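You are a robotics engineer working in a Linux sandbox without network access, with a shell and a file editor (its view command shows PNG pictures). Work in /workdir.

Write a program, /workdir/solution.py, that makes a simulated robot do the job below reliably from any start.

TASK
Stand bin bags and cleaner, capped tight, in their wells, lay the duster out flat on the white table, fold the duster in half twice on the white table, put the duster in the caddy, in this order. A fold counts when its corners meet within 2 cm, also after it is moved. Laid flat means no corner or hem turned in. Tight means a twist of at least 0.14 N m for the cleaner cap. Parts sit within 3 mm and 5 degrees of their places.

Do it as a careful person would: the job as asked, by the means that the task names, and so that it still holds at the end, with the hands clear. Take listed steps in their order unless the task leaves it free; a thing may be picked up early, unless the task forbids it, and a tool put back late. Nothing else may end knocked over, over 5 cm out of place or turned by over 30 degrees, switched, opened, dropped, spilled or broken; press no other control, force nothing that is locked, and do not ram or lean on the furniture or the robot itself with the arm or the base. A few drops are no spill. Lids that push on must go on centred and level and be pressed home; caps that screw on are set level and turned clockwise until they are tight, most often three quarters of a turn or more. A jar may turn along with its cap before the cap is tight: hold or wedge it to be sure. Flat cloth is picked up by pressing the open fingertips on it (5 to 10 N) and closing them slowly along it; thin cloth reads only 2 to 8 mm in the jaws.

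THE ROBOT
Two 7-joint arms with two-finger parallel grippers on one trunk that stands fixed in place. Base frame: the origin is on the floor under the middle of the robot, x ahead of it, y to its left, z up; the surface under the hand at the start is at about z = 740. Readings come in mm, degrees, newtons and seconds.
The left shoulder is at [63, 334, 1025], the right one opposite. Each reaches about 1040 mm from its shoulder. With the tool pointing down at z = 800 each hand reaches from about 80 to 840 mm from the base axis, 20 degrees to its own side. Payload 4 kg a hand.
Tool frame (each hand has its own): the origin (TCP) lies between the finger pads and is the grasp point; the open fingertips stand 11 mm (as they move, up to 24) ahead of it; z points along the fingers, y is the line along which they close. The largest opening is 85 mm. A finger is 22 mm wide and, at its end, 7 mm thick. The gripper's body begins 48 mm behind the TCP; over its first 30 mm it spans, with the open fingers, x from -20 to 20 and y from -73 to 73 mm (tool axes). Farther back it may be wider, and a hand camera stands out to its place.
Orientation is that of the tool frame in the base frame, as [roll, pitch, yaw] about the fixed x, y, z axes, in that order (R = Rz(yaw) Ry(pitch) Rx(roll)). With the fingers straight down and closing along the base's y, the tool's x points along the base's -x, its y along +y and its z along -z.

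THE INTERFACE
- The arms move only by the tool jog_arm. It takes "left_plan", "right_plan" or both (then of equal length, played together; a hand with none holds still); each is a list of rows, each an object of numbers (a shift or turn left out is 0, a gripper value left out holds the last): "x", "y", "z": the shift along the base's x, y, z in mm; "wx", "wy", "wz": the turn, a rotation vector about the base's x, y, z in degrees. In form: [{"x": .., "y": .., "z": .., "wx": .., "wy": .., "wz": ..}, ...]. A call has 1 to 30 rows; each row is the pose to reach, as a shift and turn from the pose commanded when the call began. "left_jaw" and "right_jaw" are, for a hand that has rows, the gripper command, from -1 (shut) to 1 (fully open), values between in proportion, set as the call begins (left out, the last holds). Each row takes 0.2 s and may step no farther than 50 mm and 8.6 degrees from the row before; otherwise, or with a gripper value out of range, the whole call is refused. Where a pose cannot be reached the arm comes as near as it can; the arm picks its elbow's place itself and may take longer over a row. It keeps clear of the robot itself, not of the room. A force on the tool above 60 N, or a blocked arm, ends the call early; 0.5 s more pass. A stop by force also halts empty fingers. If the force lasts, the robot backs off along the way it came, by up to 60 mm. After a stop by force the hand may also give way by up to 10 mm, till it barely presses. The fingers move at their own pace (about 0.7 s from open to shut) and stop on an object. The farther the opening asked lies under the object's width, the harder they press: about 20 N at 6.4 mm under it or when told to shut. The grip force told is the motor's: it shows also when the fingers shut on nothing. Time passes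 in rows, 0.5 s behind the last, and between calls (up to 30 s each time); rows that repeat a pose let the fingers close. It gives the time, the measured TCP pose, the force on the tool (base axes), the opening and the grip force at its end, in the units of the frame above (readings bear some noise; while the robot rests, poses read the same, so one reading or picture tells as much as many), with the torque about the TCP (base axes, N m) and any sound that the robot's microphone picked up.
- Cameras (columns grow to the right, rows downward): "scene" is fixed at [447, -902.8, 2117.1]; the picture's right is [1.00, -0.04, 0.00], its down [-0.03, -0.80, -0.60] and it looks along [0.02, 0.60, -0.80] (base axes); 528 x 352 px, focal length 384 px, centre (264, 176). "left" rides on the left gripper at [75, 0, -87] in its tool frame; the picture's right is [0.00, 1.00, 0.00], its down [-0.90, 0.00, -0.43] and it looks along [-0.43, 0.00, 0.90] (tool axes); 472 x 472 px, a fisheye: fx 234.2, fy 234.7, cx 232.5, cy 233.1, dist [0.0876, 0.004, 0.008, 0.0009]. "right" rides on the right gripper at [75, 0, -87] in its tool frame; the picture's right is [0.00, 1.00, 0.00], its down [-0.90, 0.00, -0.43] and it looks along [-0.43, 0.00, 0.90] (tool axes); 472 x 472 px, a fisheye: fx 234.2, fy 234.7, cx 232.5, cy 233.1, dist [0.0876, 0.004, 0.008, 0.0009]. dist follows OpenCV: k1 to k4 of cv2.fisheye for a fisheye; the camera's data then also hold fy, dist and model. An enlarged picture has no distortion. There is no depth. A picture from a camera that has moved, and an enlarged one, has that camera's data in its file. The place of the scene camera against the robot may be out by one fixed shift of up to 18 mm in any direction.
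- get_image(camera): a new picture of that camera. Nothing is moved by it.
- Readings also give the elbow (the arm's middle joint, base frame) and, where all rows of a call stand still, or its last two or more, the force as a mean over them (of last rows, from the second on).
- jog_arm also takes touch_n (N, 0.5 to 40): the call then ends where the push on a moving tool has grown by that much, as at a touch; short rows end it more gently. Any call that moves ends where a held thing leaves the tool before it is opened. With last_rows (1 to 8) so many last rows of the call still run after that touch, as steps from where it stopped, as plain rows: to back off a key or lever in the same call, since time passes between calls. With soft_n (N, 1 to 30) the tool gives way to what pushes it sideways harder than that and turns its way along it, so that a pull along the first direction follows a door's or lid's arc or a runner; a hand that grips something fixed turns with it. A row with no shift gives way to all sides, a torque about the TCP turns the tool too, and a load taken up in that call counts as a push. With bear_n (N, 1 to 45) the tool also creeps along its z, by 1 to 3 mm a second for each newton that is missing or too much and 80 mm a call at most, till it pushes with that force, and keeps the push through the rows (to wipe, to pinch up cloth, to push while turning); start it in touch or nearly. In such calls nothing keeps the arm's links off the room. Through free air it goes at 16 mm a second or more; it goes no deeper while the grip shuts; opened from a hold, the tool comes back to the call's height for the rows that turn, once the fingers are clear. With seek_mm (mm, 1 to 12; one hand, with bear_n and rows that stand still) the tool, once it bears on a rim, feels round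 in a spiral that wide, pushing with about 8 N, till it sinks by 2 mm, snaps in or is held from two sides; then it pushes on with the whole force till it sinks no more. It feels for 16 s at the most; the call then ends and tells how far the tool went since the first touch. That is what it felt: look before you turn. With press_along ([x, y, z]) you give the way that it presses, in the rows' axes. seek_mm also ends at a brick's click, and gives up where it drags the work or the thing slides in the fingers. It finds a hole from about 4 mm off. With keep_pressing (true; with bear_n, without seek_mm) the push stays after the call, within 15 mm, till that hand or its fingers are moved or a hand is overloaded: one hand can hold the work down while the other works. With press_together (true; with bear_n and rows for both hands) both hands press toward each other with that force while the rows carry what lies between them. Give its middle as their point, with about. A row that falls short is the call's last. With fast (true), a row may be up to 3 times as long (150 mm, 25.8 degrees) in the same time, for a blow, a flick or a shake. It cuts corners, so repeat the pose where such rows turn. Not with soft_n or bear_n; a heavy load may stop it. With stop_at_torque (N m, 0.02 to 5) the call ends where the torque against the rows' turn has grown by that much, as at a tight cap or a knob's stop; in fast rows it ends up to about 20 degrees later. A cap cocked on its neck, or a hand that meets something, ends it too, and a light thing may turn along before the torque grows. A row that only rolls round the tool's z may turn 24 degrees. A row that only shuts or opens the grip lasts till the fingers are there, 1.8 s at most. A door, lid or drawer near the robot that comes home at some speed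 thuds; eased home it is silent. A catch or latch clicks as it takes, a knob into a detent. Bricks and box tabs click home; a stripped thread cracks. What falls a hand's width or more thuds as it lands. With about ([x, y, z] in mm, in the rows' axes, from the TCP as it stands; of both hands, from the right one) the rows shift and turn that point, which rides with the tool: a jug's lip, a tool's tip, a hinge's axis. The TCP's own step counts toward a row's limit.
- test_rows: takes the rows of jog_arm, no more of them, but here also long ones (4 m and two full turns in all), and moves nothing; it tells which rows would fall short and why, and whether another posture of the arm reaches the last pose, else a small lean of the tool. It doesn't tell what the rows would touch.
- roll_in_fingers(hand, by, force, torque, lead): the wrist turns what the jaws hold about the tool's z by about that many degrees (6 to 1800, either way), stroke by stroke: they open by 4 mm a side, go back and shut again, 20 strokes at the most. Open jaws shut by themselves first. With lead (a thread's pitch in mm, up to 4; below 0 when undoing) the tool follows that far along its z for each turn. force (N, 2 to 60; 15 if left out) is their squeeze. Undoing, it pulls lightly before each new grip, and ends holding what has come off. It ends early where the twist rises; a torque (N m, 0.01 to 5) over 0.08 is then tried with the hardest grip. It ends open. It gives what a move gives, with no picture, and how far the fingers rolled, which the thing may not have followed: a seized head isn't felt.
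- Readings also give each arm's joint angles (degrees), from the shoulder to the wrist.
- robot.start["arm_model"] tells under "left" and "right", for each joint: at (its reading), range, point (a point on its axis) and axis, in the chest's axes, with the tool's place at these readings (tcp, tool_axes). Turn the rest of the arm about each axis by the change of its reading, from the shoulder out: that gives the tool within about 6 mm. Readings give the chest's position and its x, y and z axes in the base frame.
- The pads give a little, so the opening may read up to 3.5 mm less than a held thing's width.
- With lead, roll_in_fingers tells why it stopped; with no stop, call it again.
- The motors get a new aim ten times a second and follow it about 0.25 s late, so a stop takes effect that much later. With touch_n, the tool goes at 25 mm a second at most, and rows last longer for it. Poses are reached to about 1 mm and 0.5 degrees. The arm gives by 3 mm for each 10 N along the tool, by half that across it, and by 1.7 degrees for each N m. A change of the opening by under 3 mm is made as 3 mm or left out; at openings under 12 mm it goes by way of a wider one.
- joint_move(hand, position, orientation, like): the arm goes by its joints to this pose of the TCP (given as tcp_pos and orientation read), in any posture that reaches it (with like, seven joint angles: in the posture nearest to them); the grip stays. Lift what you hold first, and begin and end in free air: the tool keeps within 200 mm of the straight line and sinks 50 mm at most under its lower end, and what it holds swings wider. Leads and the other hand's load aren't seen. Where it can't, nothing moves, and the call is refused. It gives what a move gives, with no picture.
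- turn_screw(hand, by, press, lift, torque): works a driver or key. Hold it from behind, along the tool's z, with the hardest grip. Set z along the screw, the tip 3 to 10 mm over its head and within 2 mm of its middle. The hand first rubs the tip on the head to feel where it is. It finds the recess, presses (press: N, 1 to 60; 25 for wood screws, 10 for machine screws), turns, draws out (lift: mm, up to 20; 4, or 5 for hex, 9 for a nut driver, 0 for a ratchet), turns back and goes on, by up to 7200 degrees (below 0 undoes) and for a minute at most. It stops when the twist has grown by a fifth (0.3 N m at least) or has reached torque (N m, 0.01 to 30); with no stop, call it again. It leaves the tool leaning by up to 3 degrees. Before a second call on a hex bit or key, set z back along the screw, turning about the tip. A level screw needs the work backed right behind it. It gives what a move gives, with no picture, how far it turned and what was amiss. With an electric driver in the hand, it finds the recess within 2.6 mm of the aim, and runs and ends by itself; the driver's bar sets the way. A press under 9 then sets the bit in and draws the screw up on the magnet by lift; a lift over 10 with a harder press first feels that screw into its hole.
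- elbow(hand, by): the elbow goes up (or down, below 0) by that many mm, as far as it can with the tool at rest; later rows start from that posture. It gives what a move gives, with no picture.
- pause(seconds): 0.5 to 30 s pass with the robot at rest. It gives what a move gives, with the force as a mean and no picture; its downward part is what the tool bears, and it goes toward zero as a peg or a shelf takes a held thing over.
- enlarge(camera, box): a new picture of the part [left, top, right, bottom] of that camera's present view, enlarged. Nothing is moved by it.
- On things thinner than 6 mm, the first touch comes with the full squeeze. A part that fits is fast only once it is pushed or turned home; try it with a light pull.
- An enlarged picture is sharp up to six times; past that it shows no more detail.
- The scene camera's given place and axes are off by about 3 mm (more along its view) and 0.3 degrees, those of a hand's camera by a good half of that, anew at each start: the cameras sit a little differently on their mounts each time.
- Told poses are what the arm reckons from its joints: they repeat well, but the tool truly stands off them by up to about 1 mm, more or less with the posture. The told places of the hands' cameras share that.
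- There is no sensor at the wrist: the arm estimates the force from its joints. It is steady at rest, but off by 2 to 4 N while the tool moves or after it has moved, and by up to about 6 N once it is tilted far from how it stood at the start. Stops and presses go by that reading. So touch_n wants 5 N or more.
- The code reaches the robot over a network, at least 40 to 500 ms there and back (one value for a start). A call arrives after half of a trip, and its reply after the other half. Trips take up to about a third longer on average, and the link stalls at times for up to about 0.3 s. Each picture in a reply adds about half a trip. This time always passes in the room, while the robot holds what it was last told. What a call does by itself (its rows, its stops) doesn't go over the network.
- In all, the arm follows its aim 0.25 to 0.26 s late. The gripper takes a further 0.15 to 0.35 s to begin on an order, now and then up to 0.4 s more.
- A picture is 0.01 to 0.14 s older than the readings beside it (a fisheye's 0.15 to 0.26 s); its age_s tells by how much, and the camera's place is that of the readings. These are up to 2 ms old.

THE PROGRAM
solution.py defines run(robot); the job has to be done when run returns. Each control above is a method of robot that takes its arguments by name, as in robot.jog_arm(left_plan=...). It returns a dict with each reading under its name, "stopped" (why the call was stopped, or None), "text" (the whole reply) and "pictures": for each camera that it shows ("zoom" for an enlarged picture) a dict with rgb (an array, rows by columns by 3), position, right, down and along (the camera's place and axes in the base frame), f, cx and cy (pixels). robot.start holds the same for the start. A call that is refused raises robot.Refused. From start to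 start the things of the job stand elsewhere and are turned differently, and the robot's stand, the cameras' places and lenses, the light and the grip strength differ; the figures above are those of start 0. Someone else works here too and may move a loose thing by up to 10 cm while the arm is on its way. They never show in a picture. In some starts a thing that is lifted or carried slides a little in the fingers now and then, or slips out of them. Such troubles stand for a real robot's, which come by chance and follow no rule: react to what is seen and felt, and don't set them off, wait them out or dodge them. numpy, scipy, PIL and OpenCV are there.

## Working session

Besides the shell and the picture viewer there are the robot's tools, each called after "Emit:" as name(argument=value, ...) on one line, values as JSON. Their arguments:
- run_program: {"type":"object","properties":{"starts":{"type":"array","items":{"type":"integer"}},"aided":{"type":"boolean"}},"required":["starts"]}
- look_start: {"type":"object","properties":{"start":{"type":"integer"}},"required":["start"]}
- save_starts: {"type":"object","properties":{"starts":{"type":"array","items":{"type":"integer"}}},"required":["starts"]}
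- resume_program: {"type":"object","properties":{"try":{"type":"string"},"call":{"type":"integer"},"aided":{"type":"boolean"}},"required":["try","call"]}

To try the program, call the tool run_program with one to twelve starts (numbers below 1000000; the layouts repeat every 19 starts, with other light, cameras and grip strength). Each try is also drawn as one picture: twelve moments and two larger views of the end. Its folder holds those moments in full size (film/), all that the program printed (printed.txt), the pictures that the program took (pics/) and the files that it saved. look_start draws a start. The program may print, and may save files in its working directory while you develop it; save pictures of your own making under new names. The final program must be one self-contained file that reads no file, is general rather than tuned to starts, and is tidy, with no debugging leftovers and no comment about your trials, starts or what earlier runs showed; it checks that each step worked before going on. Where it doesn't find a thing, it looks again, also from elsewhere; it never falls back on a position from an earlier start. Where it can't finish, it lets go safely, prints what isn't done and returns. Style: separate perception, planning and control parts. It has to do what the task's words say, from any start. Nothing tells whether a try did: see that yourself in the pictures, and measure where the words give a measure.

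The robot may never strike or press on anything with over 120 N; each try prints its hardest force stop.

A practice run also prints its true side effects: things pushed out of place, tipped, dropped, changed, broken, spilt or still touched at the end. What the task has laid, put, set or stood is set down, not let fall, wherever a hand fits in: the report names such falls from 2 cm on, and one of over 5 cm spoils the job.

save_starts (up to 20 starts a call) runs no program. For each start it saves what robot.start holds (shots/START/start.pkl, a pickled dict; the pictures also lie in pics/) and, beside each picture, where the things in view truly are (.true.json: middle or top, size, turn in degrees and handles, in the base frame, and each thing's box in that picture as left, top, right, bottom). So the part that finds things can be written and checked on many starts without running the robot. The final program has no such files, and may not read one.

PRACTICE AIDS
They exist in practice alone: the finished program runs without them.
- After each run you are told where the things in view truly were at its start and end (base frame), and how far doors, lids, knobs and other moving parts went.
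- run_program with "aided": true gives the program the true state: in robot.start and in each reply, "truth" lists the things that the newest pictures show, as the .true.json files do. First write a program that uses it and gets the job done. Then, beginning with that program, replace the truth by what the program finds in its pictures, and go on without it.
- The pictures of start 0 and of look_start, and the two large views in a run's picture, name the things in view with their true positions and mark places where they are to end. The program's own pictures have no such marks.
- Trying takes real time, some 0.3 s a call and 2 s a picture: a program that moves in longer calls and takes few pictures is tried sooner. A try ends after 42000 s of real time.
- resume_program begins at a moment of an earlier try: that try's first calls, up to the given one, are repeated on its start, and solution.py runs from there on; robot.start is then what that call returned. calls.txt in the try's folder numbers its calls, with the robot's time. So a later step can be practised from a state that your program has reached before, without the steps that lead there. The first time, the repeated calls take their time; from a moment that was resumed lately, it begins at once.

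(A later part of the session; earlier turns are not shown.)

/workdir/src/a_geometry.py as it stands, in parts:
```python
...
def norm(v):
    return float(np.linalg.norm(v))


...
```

```bash
cd /workdir && cat src/c_cloth_vision.py src/f_cloth_planning.py
```

```text
# ----------------------------------------------------------------------
# The duster
# ----------------------------------------------------------------------

DUSTER_SIDE = 292.0
EVEN_STRIP = DUSTER_SIDE + 3
LOST_IN_FOLD = 5.5
RUN_STEP = 2.0
FAR_RIGHT, NEAR_LEFT = (1, -1), (-1, 1)


@dataclass
class Corner:
    """A corner of the duster: its tip and the headings of its two hems."""
    tip: np.ndarray
    hems: tuple

    @property
    def inward(self):
        return unit(direction(self.hems[0]) + direction(self.hems[1]))


class Folded:
    """The folded duster, taken as a rectangle whose sides run about ahead and about to the left."""

    def __init__(self, view):
        self.view, self.outline = view, view.outline()
        self.skew = wrap(cv2.minAreaRect(self.outline.astype(np.float32))[2], 90)
        self.ahead, self.left = direction(self.skew), direction(self.skew + 90)
        self.size = vec(np.ptp(self.outline @ self.ahead), np.ptp(self.outline @ self.left))
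        self.middle = np.mean([self.corner(*signs) for signs in product((1, -1), repeat=2)], axis=0)
        self.length = (self.corner(1, 1) - self.corner(1, -1)) @ self.left

    def corner(self, far, left):
        """Where the far (1) or near (-1) side and the left (1) or right (-1) side meet."""
        x, y = self.outline @ self.ahead * far, self.outline @ self.left * left
        behind, within = x.max() - x, y.max() - y
        across = x[(behind < 40) & (within > 15) & (within < 60)]
        along = y[(within < 40) & (behind > 15) & (behind < 70)]
        return (self.ahead * far * np.median(np.append(across, x.max()))
                + self.left * left * np.median(np.append(along, y.max())))

    def tips(self, far, left):
        """The tips of the layers that show at that corner, the uppermost one first."""
        return self.view.corner_tips(self.corner(far, left), self.ahead * far + self.left * left)

    def gap_of_pairs(self):
        """After the first fold: how far the two corners at an end of the far side lie apart."""
        across = max(np.ptp(self.tips(1, left) @ self.ahead) for left in (1, -1))
        return math.hypot(self.length - EVEN_STRIP, across)

    def gap_of_four(self, far, left):
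        """After the second fold: how far the four corners stacked there lie apart.

        The lowest one is hidden.  It ends the same hem as the uppermost one, so that hem's length tells its place.
        """
        tips, fold, out = self.tips(far, left), self.corner(far, -left), self.left * left
        uppermost = (tips[0] - fold) @ out
        lowest = DUSTER_SIDE - LOST_IN_FOLD - uppermost
        open_side = self.outline[(tips[0] - self.outline) @ self.ahead * far < 28]
        return math.hypot(((open_side - fold) @ out).max() - min(uppermost, lowest), np.ptp(tips @ self.ahead))


class ClothView(TopView):
    """The duster's green, its dark hem and its outline in a top view."""

    def __init__(self, cameras, centre, half, z, step):
        super().__init__(cameras, centre, half, z, step)
        red, green, blue = np.moveaxis(self.blur(self.rgb, 0.7), -1, 0)
        tint = (green - np.maximum(red, blue)) / (green + 8)
        self.green = (tint > 0.13) & (red > blue - 0.12 * green) & self.seen
        self.green = self.morph(self.green, cv2.MORPH_OPEN, 3)
        around = self.morph(green, cv2.MORPH_CLOSE, 9)
        darkness = (around - green) / (around + 4)
        greyness = np.clip((0.42 - tint) / 0.2, 0, 1)
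        near_green = self.morph(self.green, cv2.MORPH_DILATE, 13)
        self.hem = np.clip((darkness - 0.12) / 0.25, 0, 1) * greyness * near_green * self.seen
        self.mask = largest_patch(self.morph(self.green | (self.hem > 0.5), cv2.MORPH_CLOSE, 5))

    @property
    def area(self):
        return self.mask.sum() * self.step ** 2

    def outline(self):
        return resampled(self.outline_of(self.mask), RUN_STEP)

    @cached_property
    def corners(self):
        """The places where two hems end in a right angle round green cloth, the clearest first."""
        seeds = self.place(np.argwhere((self.hem > 0.4) & self.morph(self.mask, cv2.MORPH_DILATE, 7)))
        if not len(seeds):
            return []
        headings = np.arange(0, 360, 6)
        spokes = np.array([direction(a) for a in headings])

        def along(image, radii):
            return self.sample(image, seeds[:, None, None] + spokes[None, :, None] * radii[:, None])

        hem = self.blur(self.morph(self.hem, cv2.MORPH_DILATE, 2), 0.6)
        stretches = along(hem, np.linspace(3, 19, 9)).reshape(len(seeds), -1, 3, 3).mean(-1)
        arm = 0.5 * (stretches.min(-1) + stretches.mean(-1))
        onward = np.roll(along(hem, np.linspace(6, 14, 4)).mean(-1), len(headings) // 2, axis=1)
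        fill = along(self.green & (self.hem < 0.3), np.linspace(8, 16, 3)).mean(-1)
        best = np.full(len(seeds), -1.0)
        best_hems = np.zeros((len(seeds), 2))
        for gap in range(10, 21):
            inside = np.mean([np.roll(fill, -k, axis=1) for k in range(4, gap - 3)], axis=0)
            score = (np.minimum(arm, np.roll(arm, -gap, axis=1)) * inside
                     - 0.5 * np.maximum(onward, np.roll(onward, -gap, axis=1))
                     - 0.25 * ((gap - 15) / 5) ** 2)
            first = score.argmax(1)
            better = score.max(1) > best
            best[better] = score.max(1)[better]
            best_hems[better] = np.stack([headings[first], headings[first] + 6 * gap], 1)[better]
        found = []
        for i in np.argsort(-best):
            if best[i] < 0.5:
                break
            if all(norm(seeds[i] - other.tip[:2]) > 6 for other in found):
                found.append(Corner(at_height(seeds[i], self.z), tuple(best_hems[i])))
        return found

    def corners_near(self, place, inward, reach):
        """The tips of the clear corners within `reach` of the place that open toward `inward`."""
        return [corner.tip[:2] for corner in self.corners
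                if norm(corner.tip[:2] - place[:2]) < reach and corner.inward @ unit(inward) > 0.8]

    def flat_corners(self, least_area=0.96):
        """The four corners, anticlockwise from the near right one, if the duster lies flat; else None."""
        outline = self.outline()
        if self.area < least_area * DUSTER_SIDE ** 2 or sum(map(len, self.hem_runs())) < 0.94 * len(outline):
            return None
        turn = wrap(cv2.minAreaRect(outline.astype(np.float32))[2], 90)
        corners = []
        for inward in (direction(turn + angle) for angle in (45, 135, -135, -45)):
            corners += self.corners_near(outline[np.argmin(outline @ inward)], inward, 10)[:1]
        sides = np.linalg.norm(np.roll(corners, 1, axis=0) - corners, axis=-1)
        return np.array(corners) if len(corners) == 4 and np.abs(sides - DUSTER_SIDE).max() < 14 else None

    def corner_tips(self, near, outward):
        """Of the corners stacked near there: the uppermost one's tip, and the tips that stand out most."""
        faces = self.morph(self.green & (self.hem < 0.3) & self.mask, cv2.MORPH_OPEN, 2.5)
        tips = []
        for region, turn in ((largest_patch(faces), 0), (faces, -28), (faces, 0), (faces, 28)):
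            places = self.place(np.argwhere(region))
            nearness = np.maximum(np.linalg.norm(places - near, axis=1) - 55, 0)
            reach = places @ direction(heading(outward) + turn) - 2 * nearness
            tips.append(places[reach > reach.max() - 0.7].mean(0) + unit(outward) * 4)
        return np.array(tips)

    def hem_runs(self):
        """The stretches of hem that lie on the outline without a kink, each with the cloth on its left."""
        outline = self.outline()
        if len(outline) < 60:
            return []
        outline = ndimage.gaussian_filter1d(outline, 1.5, axis=0, mode="wrap")
        ahead, behind = np.roll(outline, -6, axis=0) - outline, outline - np.roll(outline, 6, axis=0)
        bend = np.abs(np.arctan2(cross2(behind.T, ahead.T), (behind * ahead).sum(1)))
        kink = (bend > math.radians(38)) & (bend == ndimage.maximum_filter1d(bend, 9, mode="wrap"))
        dark = self.sample(self.morph(self.hem, cv2.MORPH_DILATE, 7), outline)
        hem = ndimage.median_filter(dark, 7, mode="wrap") > 0.4
        breaks = np.flatnonzero(kink | ~hem)
        if not len(breaks):
            return []
        twice = np.vstack([outline, outline])
        ends = np.append(breaks[1:], breaks[0] + len(outline))
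        return sorted((twice[start:end + 1] for start, end in zip(breaks, ends) if end - start > 15),
                      key=len, reverse=True)


def resampled(loop, step):
    """The closed line, anticlockwise, with its points `step` apart."""
    if len(loop) < 3:
        return loop
    if cv2.contourArea(loop.astype(np.float32), oriented=True) < 0:
        loop = loop[::-1]
    loop = ndimage.gaussian_filter1d(loop, 1.5, axis=0, mode="wrap")
    loop = np.vstack([loop, loop[:1]])
    lengths = np.append(0, np.cumsum(np.linalg.norm(np.diff(loop, axis=0), axis=1)))
    return np.column_stack([np.interp(np.arange(0, lengths[-1], step), lengths, part) for part in loop.T])


# ----------------------------------------------------------------------
# Pinches on the duster
# ----------------------------------------------------------------------

@dataclass(frozen=True)
class Stack:
    """How so many layers are pinched.

    The inner finger presses on them `bite` in from their edge.  The outer one, lower by `drop`,
    sweeps the edge in till it stands between the pads as a ridge about `ridge` wide.
    """
    layers: int
    bite: float
    drop: float
    ridge: float

    @property
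    def opening(self):
        return self.bite + 8

    @property
    def top(self):
        return TABLE_Z + 2 + 4 * self.layers


SINGLE, DOUBLE, HEAP = Stack(1, 44, 0, 6), Stack(2, 54, 4, 10), Stack(6, 44, 0, 10)
CORNER_INSET = 22.0


@dataclass(frozen=True)
class Pinch:
    """A hand's pinch with its inner finger on `pin`; `inward` points from the outer finger to it."""
    hand: str
    pin: np.ndarray
    inward: np.ndarray
    yaw: float
    stack: Stack = SINGLE
    tilt: float = 0.0
    centred: bool = False

    @staticmethod
    def on_edge(hand, edge, inward, yaw=None, stack=SINGLE):
        yaw = yaw_closing_along(hand, edge, inward) if yaw is None else yaw
        return Pinch(hand, edge + inward * stack.bite, inward, yaw, stack)

    def pose(self, opening, z):
        """The pose at that opening, with the inner fingertip on the pin at the height z."""
        lean = math.asin(min(self.stack.drop / (opening + 7), 0.38))
        to_middle = np.append(self.inward * math.cos(lean), math.sin(lean)) * -opening / 2 * (not self.centred)
        return Pose(at_height(self.pin, z) + to_middle, self.yaw,
                    self.inward * math.degrees(lean) + left_of(self.inward) * self.tilt).backed(tips_ahead(opening))

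    @property
    def start(self):
        return self.pose(self.stack.opening, self.stack.top)

    def possible(self, table, caddy, most_strain=6):
        return (table.holds(self.pin - self.inward * self.stack.bite, 6)
                and abs(self.yaw - easy_yaw(self.hand, self.pin)) < 160
                and clearance(self.start, self.stack.opening, {}, caddy) > 4
                and strain(self.hand, self.start) <= most_strain)


def flat_middle(table, caddy):
    """Where the duster is laid out: beside the caddy and as near as both hands work well."""
    return vec(max(table.low[0] + 20, 310), caddy.middle[1] + CADDY_SIZE[1] / 2 + 50) + DUSTER_SIDE / 2


def hem_point(run, distance):
    """The point so far along a line that has the cloth on its left, and the way into the cloth."""
    index = round(distance / RUN_STEP)
    inward = left_of(unit(run[min(index + 7, len(run) - 1)] - run[max(index - 7, 0)]))
    return run[index] + inward * 2, inward


def run_length(run):
    return (len(run) - 1) * RUN_STEP


@dataclass
class Spread:
    """Two pinches on one hem, `span` apart along it; the cloth is to trail toward `side` * x."""
    pinches: dict
    span: float
    side: int

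    @property
    def chord(self):
        return self.pinches["left"].pin - self.pinches["right"].pin

    @property
    def turn(self):
        return wrap(90 - heading(self.chord))

    def end_yaw(self, hand):
        pinch = self.pinches[hand]
        return pinch.yaw + self.turn + wrap(heading(vec(self.side, 0)) - heading(pinch.inward) - self.turn)

    def spare_room(self, middle):
        """The gap between the hands where they are nearest; none if a wrist would come to its end."""
        room = min(norm(self.chord), self.span)
        for hand, way in zip(HANDS, (1, -1)):
            if abs(self.end_yaw(hand) - easy_yaw(hand, middle + vec(-100, way * 100))) > 160:
                return 0.0
            room -= 55 if direction(self.end_yaw(hand) + 180)[1] * way > 0 else 100
        return room

    def ways(self, middle):
        """Lift the duster till it hangs from the taut hem, then lay it down, drawing it along."""
        bite = SINGLE.bite
        end = middle + vec(self.side * (bite - DUSTER_SIDE / 2), (DUSTER_SIDE - 2 * CORNER_INSET - self.span) / 4)
        start = (self.pinches["left"].pin + self.pinches["right"].pin) / 2
        hung = end + vec(self.side * (DUSTER_SIDE + 38), 0)
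        ways = {}
        for hand, way in zip(HANDS, (1, -1)):
            yaw, end_yaw = self.pinches[hand].yaw, self.end_yaw(hand)
            ways[hand] = []
            for share, height in ((0, 70), (0.2, 170), (0.4, 240), (0.6, 290), (0.8, 330), (1, 330)):
                width = norm(self.chord) + (self.span - 3 - norm(self.chord)) * share
                aside = direction(heading(self.chord) + self.turn * share) * way * width / 2
                tips = at_height(start + (hung - start) * share + aside, TABLE_Z + height)
                ways[hand].append(tips_pose(hand, tips, yaw + (end_yaw - yaw) * share))
            for to_go, height in ((DUSTER_SIDE + 38, 286), (DUSTER_SIDE - 50, 248), (76, 36), (0, 10)):
                tips = at_height(end + vec(self.side * to_go, 0) + aside, TABLE_Z + height)
                ways[hand].append(tips_pose(hand, tips, end_yaw))
        return ways


def plan_spread(runs, table, caddy, chance, least_turn):
    """The widest two-handed hold on a hem that has to turn by `least_turn`; None if none is wide enough."""
    middle = flat_middle(table, caddy)
    best, best_worth = None, 0.0
    for run in runs:
        luck = chance.uniform(0, 25)
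        for insets in product(CORNER_INSET + 2 + vec(0, 25, 50, 80), repeat=2):
            span = run_length(run) - sum(insets)
            if span < 125 or span > DUSTER_SIDE - 30 or span + luck < best_worth:
                continue
            ends = [hem_point(run, insets[0]), hem_point(run, run_length(run) - insets[1])]
            for side, *flips in product((1, -1), (0, 180, -180), (0, 180, -180)):
                spread = Spread({hand: Pinch.on_edge(hand, *end, yaw_closing_along(hand, *end) + flip)
                                 for hand, end, flip in zip(HANDS, ends[::side], flips)}, span, side)
                room = spread.spare_room(middle)
                worth = span + luck - abs(spread.turn) / 6 - max(60 - room, 0) / 4
                if (worth > best_worth and room > 15 and least_turn <= abs(spread.turn) < 95
                        and all(pinch.possible(table, caddy) for pinch in spread.pinches.values())):
                    best, best_worth = spread, worth
    return best


def plan_trail(view, table, caddy, chance):
    """A left-handed pinch, at a corner if there is one, and the yaw at which the cloth trails from it."""
    options = []
    for run in view.hem_runs():
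        length = run_length(run)
        for tip, distance, aslant in ((run[0], CORNER_INSET, 45), (run[-1], length - CORNER_INSET, -45)):
            edge, inward = hem_point(run, distance)
            at_corner = view.corners_near(tip, direction(heading(inward) - aslant), 10)
            options.append((min(length, 120) + 100 * bool(at_corner), edge, inward, aslant, SINGLE))
    outline = view.outline()
    for distance in np.arange(20, run_length(outline) - 20, 40):
        edge, inward = hem_point(outline, distance)
        options.append((norm(edge - outline.mean(0)) / 4, edge, inward, 0, DOUBLE))
    for _, edge, inward, aslant, stack in sorted(options, key=lambda option: chance.uniform(0, 70) - option[0]):
        turn = wrap(-90 + aslant - heading(inward))
        pinch = Pinch.on_edge("left", edge, inward, yaw_closing_along("left", edge, inward, turn), stack)
        if pinch.possible(table, caddy, most_strain=15):
            return pinch, turn
    return None


def trail_way(pinch, turn, middle):
    """Lift the duster till it hangs free, then lay it down, drawing it away from the caddy."""
    x = middle[0] - 20
    stops = [(x, middle[1] + 60, 330), (x, middle[1] - 110, 420), (x, middle[1] + 140, 90), (x, middle[1] + 230, 10)]
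    return ([tips_pose("left", at_height(pinch.pin, TABLE_Z + 110), pinch.yaw)]
            + [tips_pose("left", vec(x, y, TABLE_Z + height), pinch.yaw + turn) for x, y, height in stops])


def tray_pinch(view, caddy):
    """A right-handed pinch on the duster where it lies in the tray; None if it does not lie there."""
    places = view.place(np.argwhere(view.morph(view.mask, cv2.MORPH_ERODE, 36)))
    distances = np.linalg.norm(places - caddy.place(0, 62), axis=1)
    if not len(places) or distances.min() > 58:
        return None
    across = -left_of(caddy.to_tray)
    return Pinch("right", places[distances.argmin()], across, heading(across) + 270, HEAP, centred=True)


def fetch_way(pinch, middle):
    """Lift the duster out of the tray till it hangs free, and lay it on the table."""
    stops = [(pinch.pin, 340), (middle + vec(-60, -30), 340), (middle + vec(-60, -30), 200), (middle, 25)]
    return [tips_pose("right", at_height(place, TABLE_Z + height), pinch.yaw) for place, height in stops]


# ----------------------------------------------------------------------
# Ways of the two folds and into the tray
# ----------------------------------------------------------------------

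RIDGE = Stack(1, 36, 0, 6)
DRAPE_LEAN = 50.0
END_OVERHANG, PACK_OVERHANG = 27.0, 30.0
END_SKEW = 28.0
SPRING_BACK = 4.0
PULLED_DIAGONALS = (422.0, 444.0)


def smoothing_strokes(corners):
    """Pairs of strokes, {hand: (place, shift)}, that pull the flat duster taut along each diagonal.

    The second pair pulls a little more.  That shifts the upper half to the right in the first fold,
    and so gives the lower half some of the length that it needs to go round it in the second one.
    """
    pairs = []
    for left, right, length in zip((2, 3), (0, 1), PULLED_DIAGONALS):
        diagonal = corners[left] - corners[right]
        out, pull = unit(diagonal), np.clip(length - norm(diagonal), 6, 40) / 2
        pairs.append({"left": (corners[left] - out * 36, out * pull),
                      "right": (corners[right] + out * 36, -out * pull)})
    return pairs


def ridge_pinches(corners):
    """Pinches on both ends of the flat duster's middle line."""
    ends = {"left": (corners[2] + corners[3]) / 2, "right": (corners[0] + corners[1]) / 2}
    left = unit(ends["left"] - ends["right"])
    return {hand: Pinch(hand, ends[hand] - side * left * 12, -left_of(left), heading(left) + 90 + 90 * side,
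                        RIDGE, centred=True)
            for hand, side in zip(HANDS, (1, -1))}


def strip_edge(table, caddy):
    """Where the middle of the open edge, the far one, is to lie after the first fold."""
    return vec(max(table.low[0] + 175, 560), flat_middle(table, caddy)[1] + 40)


def ridge_ways(pinches, edge):
    """Lift the middle line till both halves hang together, then lay them down with their ends at `edge`."""
    start = (pinches["left"].pin + pinches["right"].pin) / 2
    chord = pinches["left"].pin - pinches["right"].pin
    turn = wrap(90 - heading(chord))
    ways = {}
    for (hand, pinch), side in zip(pinches.items(), (1, -1)):
        lifted = pinch.pin + (edge - start) * vec(0, 0.4)
        ways[hand] = [tips_pose(hand, at_height(lifted, TABLE_Z + 160), pinch.yaw)]
        for along, height, lean in ((54, 150, 1), (54, 128, 1), (4, 105, 1), (-46, 75, 0.8), (-86, 40, 0.6),
                                    (-116, 12, 0.5), (-126, 10, 0)):
            tips = at_height(edge + vec(along, side * norm(chord) / 2), TABLE_Z + height)
            ways[hand].append(tips_pose(hand, tips, pinch.yaw + turn, (lean * DRAPE_LEAN, 0)))
    return ways


def end_pose(tips, left, pitch):
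    """The left hand holding the strip's end flat; at a pitch over 0 its fingers point to the right."""
    yaw = heading(left) + 90
    swing = turn_matrix(np.append(left_of(left), 0) * pitch) @ turn_matrix(np.append(left, 0) * -END_SKEW)
    return Pose.from_axes(tips, swing @ Pose(tips, yaw).axes, yaw).backed(tips_ahead(0))


def flip_way(strip, length, table, inset):
    """From a grip on the strip's overhanging left end, an arch that turns this end over onto the right one."""
    corner = strip.corner(1, 1)
    start = vec((corner - strip.ahead * inset)[0], table.high[1] + 6, TABLE_Z + 5)
    depth, bite = np.array([strip.ahead, strip.left]) @ (corner - start[:2])
    short_of_end = bite + (length - EVEN_STRIP) / 2 - SPRING_BACK
    goal = at_height(strip.corner(1, -1) - strip.ahead * depth + strip.left * short_of_end, TABLE_Z + 29)
    way = []
    for share in np.linspace(0, 1, 13):
        gone = (share + 1 - math.cos(math.pi * share)) / 3
        tips = start + (goal - start) * gone + vec(0, 0, 95 * math.sin(math.pi * share))
        way.append(end_pose(tips, strip.left, 58 - 118 * ramp(share, 0, 0.85)))
    return way


def overhang_place(table):
    """Where the folded duster's open corner stands out over the table's near edge, for the left hand."""
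    return vec(table.low[0] - PACK_OVERHANG, min(table.high[1] - 25, 515))


CLAMP_HEADING = -75.0


def clamp_pose(tips, lean, turn=0.0, roll=0.0):
    """The left hand, reaching in from the left with one finger over the other till it is rolled."""
    way = CLAMP_HEADING + turn
    return Pose(tips, way + 270 + roll, direction(way) * lean).backed(tips_ahead(0))


def tray_way(clamped, caddy):
    """Lift the duster by its corners till it hangs, take it over the tray and lay it down, drawing it along."""
    way = [clamp_pose(at_height(clamped + vec(x, y), TABLE_Z + height), lean, roll=roll)
           for x, y, height, lean, roll in ((3, 0, 30, 66, 8), (22, -8, 80, 60, 27), (50, -25, 130, 54, 44),
                                            (80, -45, 225, 48, 55))]
    turn = heading(caddy.to_tray) - 100
    ahead, left = direction(turn), direction(turn + 90)
    end = caddy.tray - ahead * 60 + left * 22
    return way + [clamp_pose(at_height(end + ahead * x + left * y, TABLE_Z + height), lean, turn, roll)
                  for x, y, height, lean, roll in ((115, -48, 225, 48, 55), (115, -48, 170, 48, 55),
                                                   (98, -38, 138, 48, 50), (68, -22, 106, 48, 41),
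                                                   (38, -10, 78, 53, 27), (12, -2, 52, 55, 11), (0, 0, 38, 55, 0))]
```

```bash
cd /workdir && cat dev/devrig.py | head -120; cat dev/stub.sh; grep -l "inspect" runs/*/log.txt | wc -l; tail -30 runs/099_start1400/log.txt | cut -c1-330
```

```text
"""development only: logging wrapper"""
import os,re,time,pickle,sys,traceback,json
sys.path.insert(0,'/workdir/dev')
from viz import *
class Spy:
    def __init__(s,robot):
        s._r=robot; s.start=robot.start; s.Refused=robot.Refused; s.n=0; s.t0=time.time(); s.truth=robot.start.get('truth',[]); s.f=open('log.txt','w'); s.t=robot.start.get('t',0)
        s.no=int(re.search(r'start(\d+)',os.getcwd()).group(1)); s.pics=[]
    def say(s,*a):
        print(f'[{s.n} t={s.t:.0f} r={time.time()-s.t0:.0f}]',*a,file=s.f,flush=True)
    def thing(s,name,key=None):
        L=[t for t in s.truth if t['name']==name and (key is None or key in t)]; return L[-1] if L else None
    def duster(s):
        d=s.thing('duster'); return (str([[int(a) for a in c] for c in d['own_corners']]).replace(' ','')+f" open={d['lies_open']} top={d['top_z']:.0f}") if d else ''
    def __getattr__(s,name):
        def call(**k):
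            s.n+=1
            try: r=getattr(s._r,name)(**k)
            except s.Refused as e:
                s.say('REFUSED',name,e); raise
            if r.get('truth'):
                new=r['truth']; names={t['name'] for t in new}; s.truth=[t for t in s.truth if t['name'] not in names]+new
            if 't' in r:
                s.t=r['t']; hs=[h for h in ('left','right') if h+'_plan' in k or k.get('hand')==h] or ['left','right']
                o=f"{name} "+' '.join(f'{a}={round(v,2) if isinstance(v,float) else v}' for a,v in k.items() if not a.endswith('_plan') and a not in('position','orientation','like'))
                for h in hs: o+=f" |{h[0]} n={len(k.get(h+'_plan',[]))} p={r[h+'_tcp_pos']} f={r[h+'_wrist_force']} tz={r[h+'_ft_torque'][2]} o={r[h+'_opening']} g={r[h+'_grip_force']} j={[round(a) for a in r[h+'_joint angles']]}".replace(', ',',')
                extra=[l for l in r['text'].split('\n') if not l.startswith(('left_','right_','t:','chest','left joints','right joints'))]
                if extra: o+=' !! '+' | '.join(extra)
                print(f'    c{s.n} t={s.t:.1f}',o,'#',s.duster(),file=s.f,flush=True)
            for c,p in r.get('pictures',{}).items():
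                s.pics.append((s.n,k.get('camera'),[float(a) for a in p['position']],float(p['f']),float(p['cx']),s.truth))
            return r
        return call
    def keep(s,name,obj):
        pickle.dump(dict(obj=obj,truth=s.truth,call=s.n),open(f'k{s.n:03d}_{name}.pkl','wb'))
    def show(s,name,im): cv2.imwrite(f'v{s.n:03d}_{name}.png',im)
cd /workdir; printf "import sys; sys.path.insert(0,'/workdir/dev')\nfrom exp6 import run\n" > solution.py
68
    c722 t=1310.3 jog_arm  |r n=5 p=[522.6,-280.3,787.9] f=[1.1,-1.6,2.8] tz=0.06 o=0.0 g=35.2 j=[-12,44,-28,101,30,42,58] # [[508,-265,763],[516,-265,746],[515,-253,751],[511,-256,757]] open=0.25 top=781
    c723 t=1311.7 jog_arm bear_n=8 press_along=[0, 0, -1] |r n=4 p=[523.2,-280.8,784.0] f=[0.7,-1.5,4.3] tz=-0.03 o=0.0 g=35.1 j=[-12,45,-28,101,30,41,58] # [[508,-266,760],[516,-265,746],[515,-253,750],[511,-256,756]] open=0.25 top=780
    c724 t=1313.1 jog_arm bear_n=8 press_along=[0, 0, -1] |r n=4 p=[523.3,-280.7,781.9] f=[0.2,-1.2,6.1] tz=-0.01 o=0.0 g=35.4 j=[-12,45,-28,102,30,41,58] # [[508,-266,759],[516,-265,746],[515,-253,750],[511,-256,755]] open=0.25 top=780
    c725 t=1314.6 jog_arm bear_n=8 press_along=[0, 0, -1] |r n=4 p=[523.5,-280.7,781.3] f=[0.5,-1.3,7.5] tz=-0.04 o=0.0 g=35.8 j=[-12,45,-28,102,30,41,58] # [[508,-266,758],[516,-265,746],[515,-253,750],[511,-256,754]] open=0.25 top=780
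    c726 t=1317.0 jog_arm  |r n=9 p=[522.1,-280.5,897.9] f=[2.3,-0.3,-0.4] tz=0.02 o=0.0 g=35.4 j=[-16,34,-34,95,22,57,64] # [[503,-266,766],[516,-265,747],[513,-252,750],[506,-256,761]] open=0.25 top=781
[727 t=1317 r=2216] PAT corner8 (0,0,z7) (-3,13,z10) (-10,9,z21) (-13,-1,z26) spread 17 top 41 c1 [ 516. -265.] 3D 23 dz 19
    c728 t=1318.8 jog_arm right_jaw=-1.0 |r n=4 p=[522.2,-280.7,822.5] f=[2.7,-2.6,0.4] tz=-0.05 o=0.0 g=35.2 j=[-13,41,-30,99,27,47,60] # [[503,-266,766],[516,-265,747],[513,-252,750],[506,-256,761]] open=0.25 top=781
    c729 t=1320.4 jog_arm  |r n=5 p=[522.3,-281.2,787.8] f=[-0.4,-0.7,1.4] tz=-0.07 o=0.0 g=35.4 j=[-12,44,-28,101,29,42,59] # [[505,-266,762],[516,-265,746],[513,-252,752],[508,-256,758]] open=0.25 top=781
    c730 t=1321.9 jog_arm bear_n=25 press_along=[0, 0, -1] |r n=4 p=[524.1,-281.0,778.5] f=[-1.3,-2.9,20.0] tz=0.12 o=0.0 g=35.6 j=[-11,45,-27,101,30,40,58] # [[507,-266,757],[516,-265,745],[513,-252,748],[509,-256,754]] open=0.25 top=780
    c731 t=1323.3 jog_arm bear_n=25 press_along=[0, 0, -1] |r n=4 p=[524.3,-280.9,778.0] f=[-3.0,-3.3,25.5] tz=0.11 o=0.0 g=35.6 j=[-11,45,-27,101,30,40,58] # [[507,-266,756],[516,-265,745],[514,-252,748],[510,-256,754]] open=0.25 top=780
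    c732 t=1325.7 jog_arm  |r n=9 p=[522.2,-281.0,885.3] f=[0.1,-2.6,-1.0] tz=-0.11 o=0.0 g=35.6 j=[-15,35,-33,96,22,56,64] # [[502,-265,765],[516,-264,747],[512,-252,750],[506,-256,761]] open=0.25 top=780
[733 t=1326 r=2241] PAT corner25 (0,0,z7) (-4,12,z10) (-10,8,z21) (-14,-1,z25) spread 16 top 40 c1 [ 516. -264.] 3D 23 dz 18
    c734 t=1328.4 jog_arm right_jaw=0.65 |r n=5 p=[577.2,-334.3,816.0] f=[2.2,-0.9,0.9] tz=0.03 o=70.7 g=0.1 j=[-18,46,-29,89,27,52,69] # [[502,-265,765],[516,-264,747],[512,-252,750],[506,-256,761]] open=0.25 top=780
    c735 t=1330.0 jog_arm  |r n=5 p=[576.1,-334.2,780.0] f=[1.0,-0.1,2.0] tz=0.11 o=70.7 g=0.1 j=[-17,50,-27,90,28,47,68] # [[501,-266,766],[515,-264,747],[511,-252,750],[505,-256,762]] open=0.25 top=779
    c736 t=1331.9 jog_arm bear_n=15 press_along=[0, 0, -1] |r n=4 p=[576.4,-333.6,773.5] f=[-2.2,0.5,14.7] tz=-0.02 o=65.6 g=9.2 j=[-17,50,-27,91,28,46,68] # [[500,-271,772],[515,-264,747],[511,-252,750],[504,-259,764]] open=0.25 top=779
    c737 t=1333.4 jog_arm bear_n=15 press_along=[0, 0, -1] |r n=4 p=[577.3,-333.6,771.3] f=[-1.2,-0.1,15.1] tz=0.01 o=71.6 g=5.7 j=[-16,50,-27,91,29,46,68] # [[500,-270,772],[515,-264,747],[510,-252,750],[503,-260,765]] open=0.25 top=780
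    c738 t=1334.8 jog_arm bear_n=15 press_along=[0, 0, -1] |r n=4 p=[577.3,-333.6,771.3] f=[-1.1,-0.1,15.1] tz=0.0 o=71.6 g=5.1 j=[-16,50,-27,91,29,46,68] # [[500,-270,772],[515,-264,747],[510,-252,750],[503,-260,765]] open=0.25 top=780
    c739 t=1336.6 jog_arm  |r n=9 p=[575.7,-333.9,838.7] f=[-0.7,-2.6,0.1] tz=-0.01 o=70.5 g=0.2 j=[-18,44,-30,88,25,54,70] !! stopped in row 6 (right hand): the held thing left the tool; the commanded pose is now the measured one # [[502,-266,766],[515,-264,747],[510,-252,749],[504,-257,762]] open=0.25 top=780
    c740 t=1339.4 jog_arm  |r n=11 p=[576.9,-333.8,891.4] f=[2.9,-1.5,-0.2] tz=-0.17 o=70.5 g=0.0 j=[-19,40,-32,85,23,61,72] # [[502,-266,766],[515,-264,747],[510,-252,749],[504,-257,762]] open=0.25 top=780
[741 t=1339 r=2278] PAT middle (0,0,z7) (-5,12,z9) (-11,7,z22) (-13,-2,z26) spread 16 top 40 c1 [ 515. -264.] 3D 23 dz 19
    c742 t=1340.6 jog_arm right_jaw=1.0 |r n=2 p=[577.0,-333.7,960.1] f=[-0.8,-2.4,-1.1] tz=0.02 o=85.3 g=0.1 j=[-20,36,-33,78,20,71,75] # [[502,-266,766],[515,-264,747],[510,-252,749],[504,-257,762]] open=0.25 top=780
    c743 t=1346.0 joint_move hand=right |r n=0 p=[441.7,-259.2,973.1] f=[2.4,-2.5,0.2] tz=-0.09 o=85.3 g=0.1 j=[-3,16,-17,102,6,62,-16] # [[502,-266,766],[515,-264,747],[510,-252,749],[504,-257,762]] open=0.25 top=780
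    c744 t=1346.8 jog_arm  |r n=1 p=[441.8,-259.2,972.9] f=[2.5,-2.4,0.1] tz=-0.09 o=85.3 g=0.1 j=[-3,16,-17,102,6,62,-16] # [[502,-266,766],[515,-264,747],[510,-252,749],[504,-257,762]] open=0.25 top=780
[746 t=1347 r=2282] look area 0.24 runs [166, 132] corners 3
[746 t=1347 r=2282] inspect FL [ 639. -267.] FR [ 641. -410.] skew -2.7 size [151. 155.] area 0.243 || (0,0,z7) (-5,12,z9) (-11,7,z22) (-13,-2,z26) spread 16 top 40 c1 [ 515. -264.]
[746 t=1347 r=2282] Trouble: the duster's corners lie about 18 mm apart in the caddy.
    c747 t=1348.3 jog_arm right_jaw=1.0 |r n=1 p=[441.8,-259.2,973.0] f=[2.5,-2.5,0.2] tz=-0.09 o=85.3 g=0.0 j=[-3,16,-17,102,6,62,-16] # [[502,-266,766],[515,-264,747],[510,-252,749],[504,-257,762]] open=0.25 top=780
    c748 t=1350.4 joint_move hand=right |r n=0 p=[430.0,-399.7,1050.4] f=[1.3,-0.8,-0.9] tz=-0.16 o=85.3 g=0.0 j=[-20,10,-10,94,2,75,9] # [[502,-266,766],[515,-264,747],[510,-252,749],[504,-257,762]] open=0.25 top=780
[748 t=1350 r=2284] Stopped, since enough. Not done: lay the duster out, fold it twice and put it in the caddy; see that bin bags and cleaner still stand in their wells.
[748 t=1350 r=2284] END (0,0,z7) (-5,12,z9) (-11,7,z22) (-13,-2,z26) spread 16 top 40 c1 [ 515. -264.]
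```

```bash
cd /workdir && cat dev/trays.py; python3 - <<'E'
import json,glob
f=sorted(glob.glob('shots/0/pics/*scene*.true.json'))[0]
d=json.load(open(f))
print(json.dumps(d)[:3000])
E
```

```text
import sys,glob,re,json,numpy as np,math
def order(C):
    m=C[:,:2].mean(0); a=[math.degrees(math.atan2(*(c[:2]-m)[::-1])) for c in C]
    return [int(np.argmin([abs((x-t+180)%360-180) for x in a])) for t in (135,-135,-45,45)]
ALL=[]
for b in sys.argv[1:]:
  for d in sorted(glob.glob(f'/workdir/runs/{b}_*')):
    L=open(d+'/log.txt').read().split('\n'); hist=[]
    for i,l in enumerate(L):
        m=re.search(r'# (\[\[.*?\]\])',l)
        if m: C=np.array(json.loads(m.group(1)),float); hist.append(C)
        if 'FLAT' in l: o=order(C); ids=[o[1],o[2],o[3],o[0]]
        if re.search(r"\] clamp \([1-9][\d.]+, '\(0",l):
            seq=[hist[-5],hist[-2],hist[-1]]+[np.array(json.loads(re.search(r'# (\[\[.*?\]\])',k).group(1)),float) for k in L[i:i+14] if '# [[' in k]
            k=[j for j,k in enumerate([k for k in L[i:i+14] if '# [[' in k]) if 'left_jaw=-0.15' in k][0]+3
            seq=np.array([c[ids] for c in seq[:3]+seq[k-1:k+3]]); rel=seq-seq[:,:1]; ALL.append(rel)
            print(d[-2:],re.search(r'\(([\d.]+)',l).group(1).rjust(4),' | '.join(' '.join(f'{c[0]:3.0f},{c[1]:3.0f}' for c in r[1:]) for r in rel[[0,2,3,4,6]]),'z',*(seq[-1,:,2]-744).astype(int),'d1',*(seq[-1,0,:2]-seq[4,0,:2]).astype(int))
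A=np.array(ALL); D=np.diff(A,axis=1)
for n,dm,ds in zip(('half','clamp','carry','open','slip','up'),D.mean(0),D.std(0)): print(n,dm[1:,:2].round(1).tolist(),ds[1:,:2].round(1).tolist())
{"time_s": 0.0, "things": [{"name": "cleaner bottle", "centre": [416.0, -391.0, 810.0], "size": [50.0, 50.0, 140.0], "yaw": 164.0, "tilt": 0, "foot_top_z": [740.0, 880.0], "box": [244, 277, 259, 302]}, {"name": "bin bag roll", "centre": [462.0, -21.0, 800.0], "size": [36.0, 36.0, 120.0], "yaw": -177.0, "tilt": 0, "foot_top_z": [740.0, 860.0], "box": [257, 190, 266, 213]}, {"name": "cleaner cap", "centre": [428.0, -115.0, 750.0], "size": [34.0, 34.0, 21.0], "yaw": 123.0, "tilt": 0, "foot_top_z": [740.0, 761.0], "box": [249, 223, 258, 233]}, {"name": "duster", "centre": [631.0, 435.0, 761.0], "corners": [[515.0, 393.0, 761.0], [697.0, 369.0, 753.0], [690.0, 542.0, 769.0], [634.0, 586.0, 746.0]], "top_z": 802.0, "own_corners": [[515.0, 393.0, 761.0], [624.0, 345.0, 748.0], [640.0, 396.0, 794.0], [670.0, 582.0, 743.0]], "lies_open": 0.31, "box": [269, 106, 309, 143]}, {"name": "white table", "top": [640.0, 90.0, 740.0], "size": [1180.0, 560.0], "yaw": -90.0}, {"name": "caddy", "top": [620.0, -180.0, 744.0], "size": [214.0, 214.0], "yaw": -90.0}, {"name": "caddy", "centre": [620.0, -220.0, 762.0], "size": [300.0, 220.0, 45.0], "yaw": -90.0, "tilt": 0, "foot_top_z": [740.0, 785.0], "box": [273, 213, 338, 289]}]}
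```

```bash
cd /workdir && cat > dev/heights.py <<'E'
import sys,glob,re,json,numpy as np,math
def order(C):
    m=C[:,:2].mean(0); a=[math.degrees(math.atan2(*(c[:2]-m)[::-1])) for c in C]
    return [int(np.argmin([abs((x-t+180)%360-180) for x in a])) for t in (135,-135,-45,45)]
rows=[]
for d in sorted(glob.glob('/workdir/runs/*/log.txt')):
    b=int(d.split('/')[3][:3])
    if b<int(sys.argv[1]): continue
    ids=None; stage=0; rec=None
    for l in open(d):
        m=re.search(r'# (\[\[.*?\]\]).*top=(\d+)',l)
        if m: C=np.array(json.loads(m.group(1)),float); top=float(m.group(2))
        if 'FLAT' in l:
            o=order(C); ids=[o[1],o[2],o[3],o[0]]; rec=dict(run=d.split('/')[3],ids=ids,st=[]); rows.append(rec)
        if ids and '] inspect' in l: 
            four='spread' in l
            tray=four and C[:,1].mean()<-20
            rec['st'].append(('tray' if tray else 'four' if four else 'two',C[ids].copy(),top))
import pickle; pickle.dump(rows,open('/workdir/tmp/heights.pkl','wb'))
print(len(rows))
d3=lambda C:max(np.linalg.norm(a-b) for a in C for b in C)
d2=lambda C:d3(C[:,:2])
for kind in ('two','four','tray'):
    for par in (0,1):
        R=[next(s for s in r['st'] if s[0]==kind) for r in rows if r['ids'][3]%2==par and any(s[0]==kind for s in r['st'])]
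        Z=np.array([s[1][:,2]-740 for s in R]); T=np.array([s[2]-740 for s in R])
        print(kind,'parity',par,len(R),'z med',np.median(Z,0),'q25',np.percentile(Z,25,axis=0),'q75',np.percentile(Z,75,axis=0),'top',np.percentile(T,[10,50,90]),
              '' if kind=='two' else f"2D<=20 {np.mean([d2(s[1])<=20 for s in R]):.2f} 3D<=20 {np.mean([d3(s[1])<=20 for s in R]):.2f}")
E
python3 dev/heights.py 80
```

```text
128
two parity 0 54 z med [ 3.  9. 11.  8.] q25 [ 3.  7. 10.  6.] q75 [ 5.   12.75 14.    9.75] top [16.  18.  25.7] 
two parity 1 70 z med [ 5. 13. 11.  3.] q25 [ 3. 10.  9.  3.] q75 [ 8. 16. 15.  5.] top [17. 19. 22.] 
four parity 0 51 z med [ 3.  8. 15. 23.] q25 [ 3.   6.5 14.  20. ] q75 [ 3.   9.  18.  25.5] top [33. 35. 38.] 2D<=20 0.84 3D<=20 0.31
four parity 1 69 z med [ 3.  9. 19. 28.] q25 [ 3.  8. 17. 25.] q75 [ 4. 11. 22. 32.] top [32. 37. 41.] 2D<=20 0.74 3D<=20 0.04
tray parity 0 43 z med [ 7. 12. 21. 26.] q25 [ 7. 10. 18. 25.] q75 [ 7.  14.  23.5 30.5] top [42. 44. 46.] 2D<=20 0.91 3D<=20 0.26
tray parity 1 46 z med [ 7. 13. 24. 30.] q25 [ 7. 12. 22. 27.] q75 [ 9.   15.75 31.5  36.75] top [39.5 44.  49.5] 2D<=20 0.70 3D<=20 0.09
```

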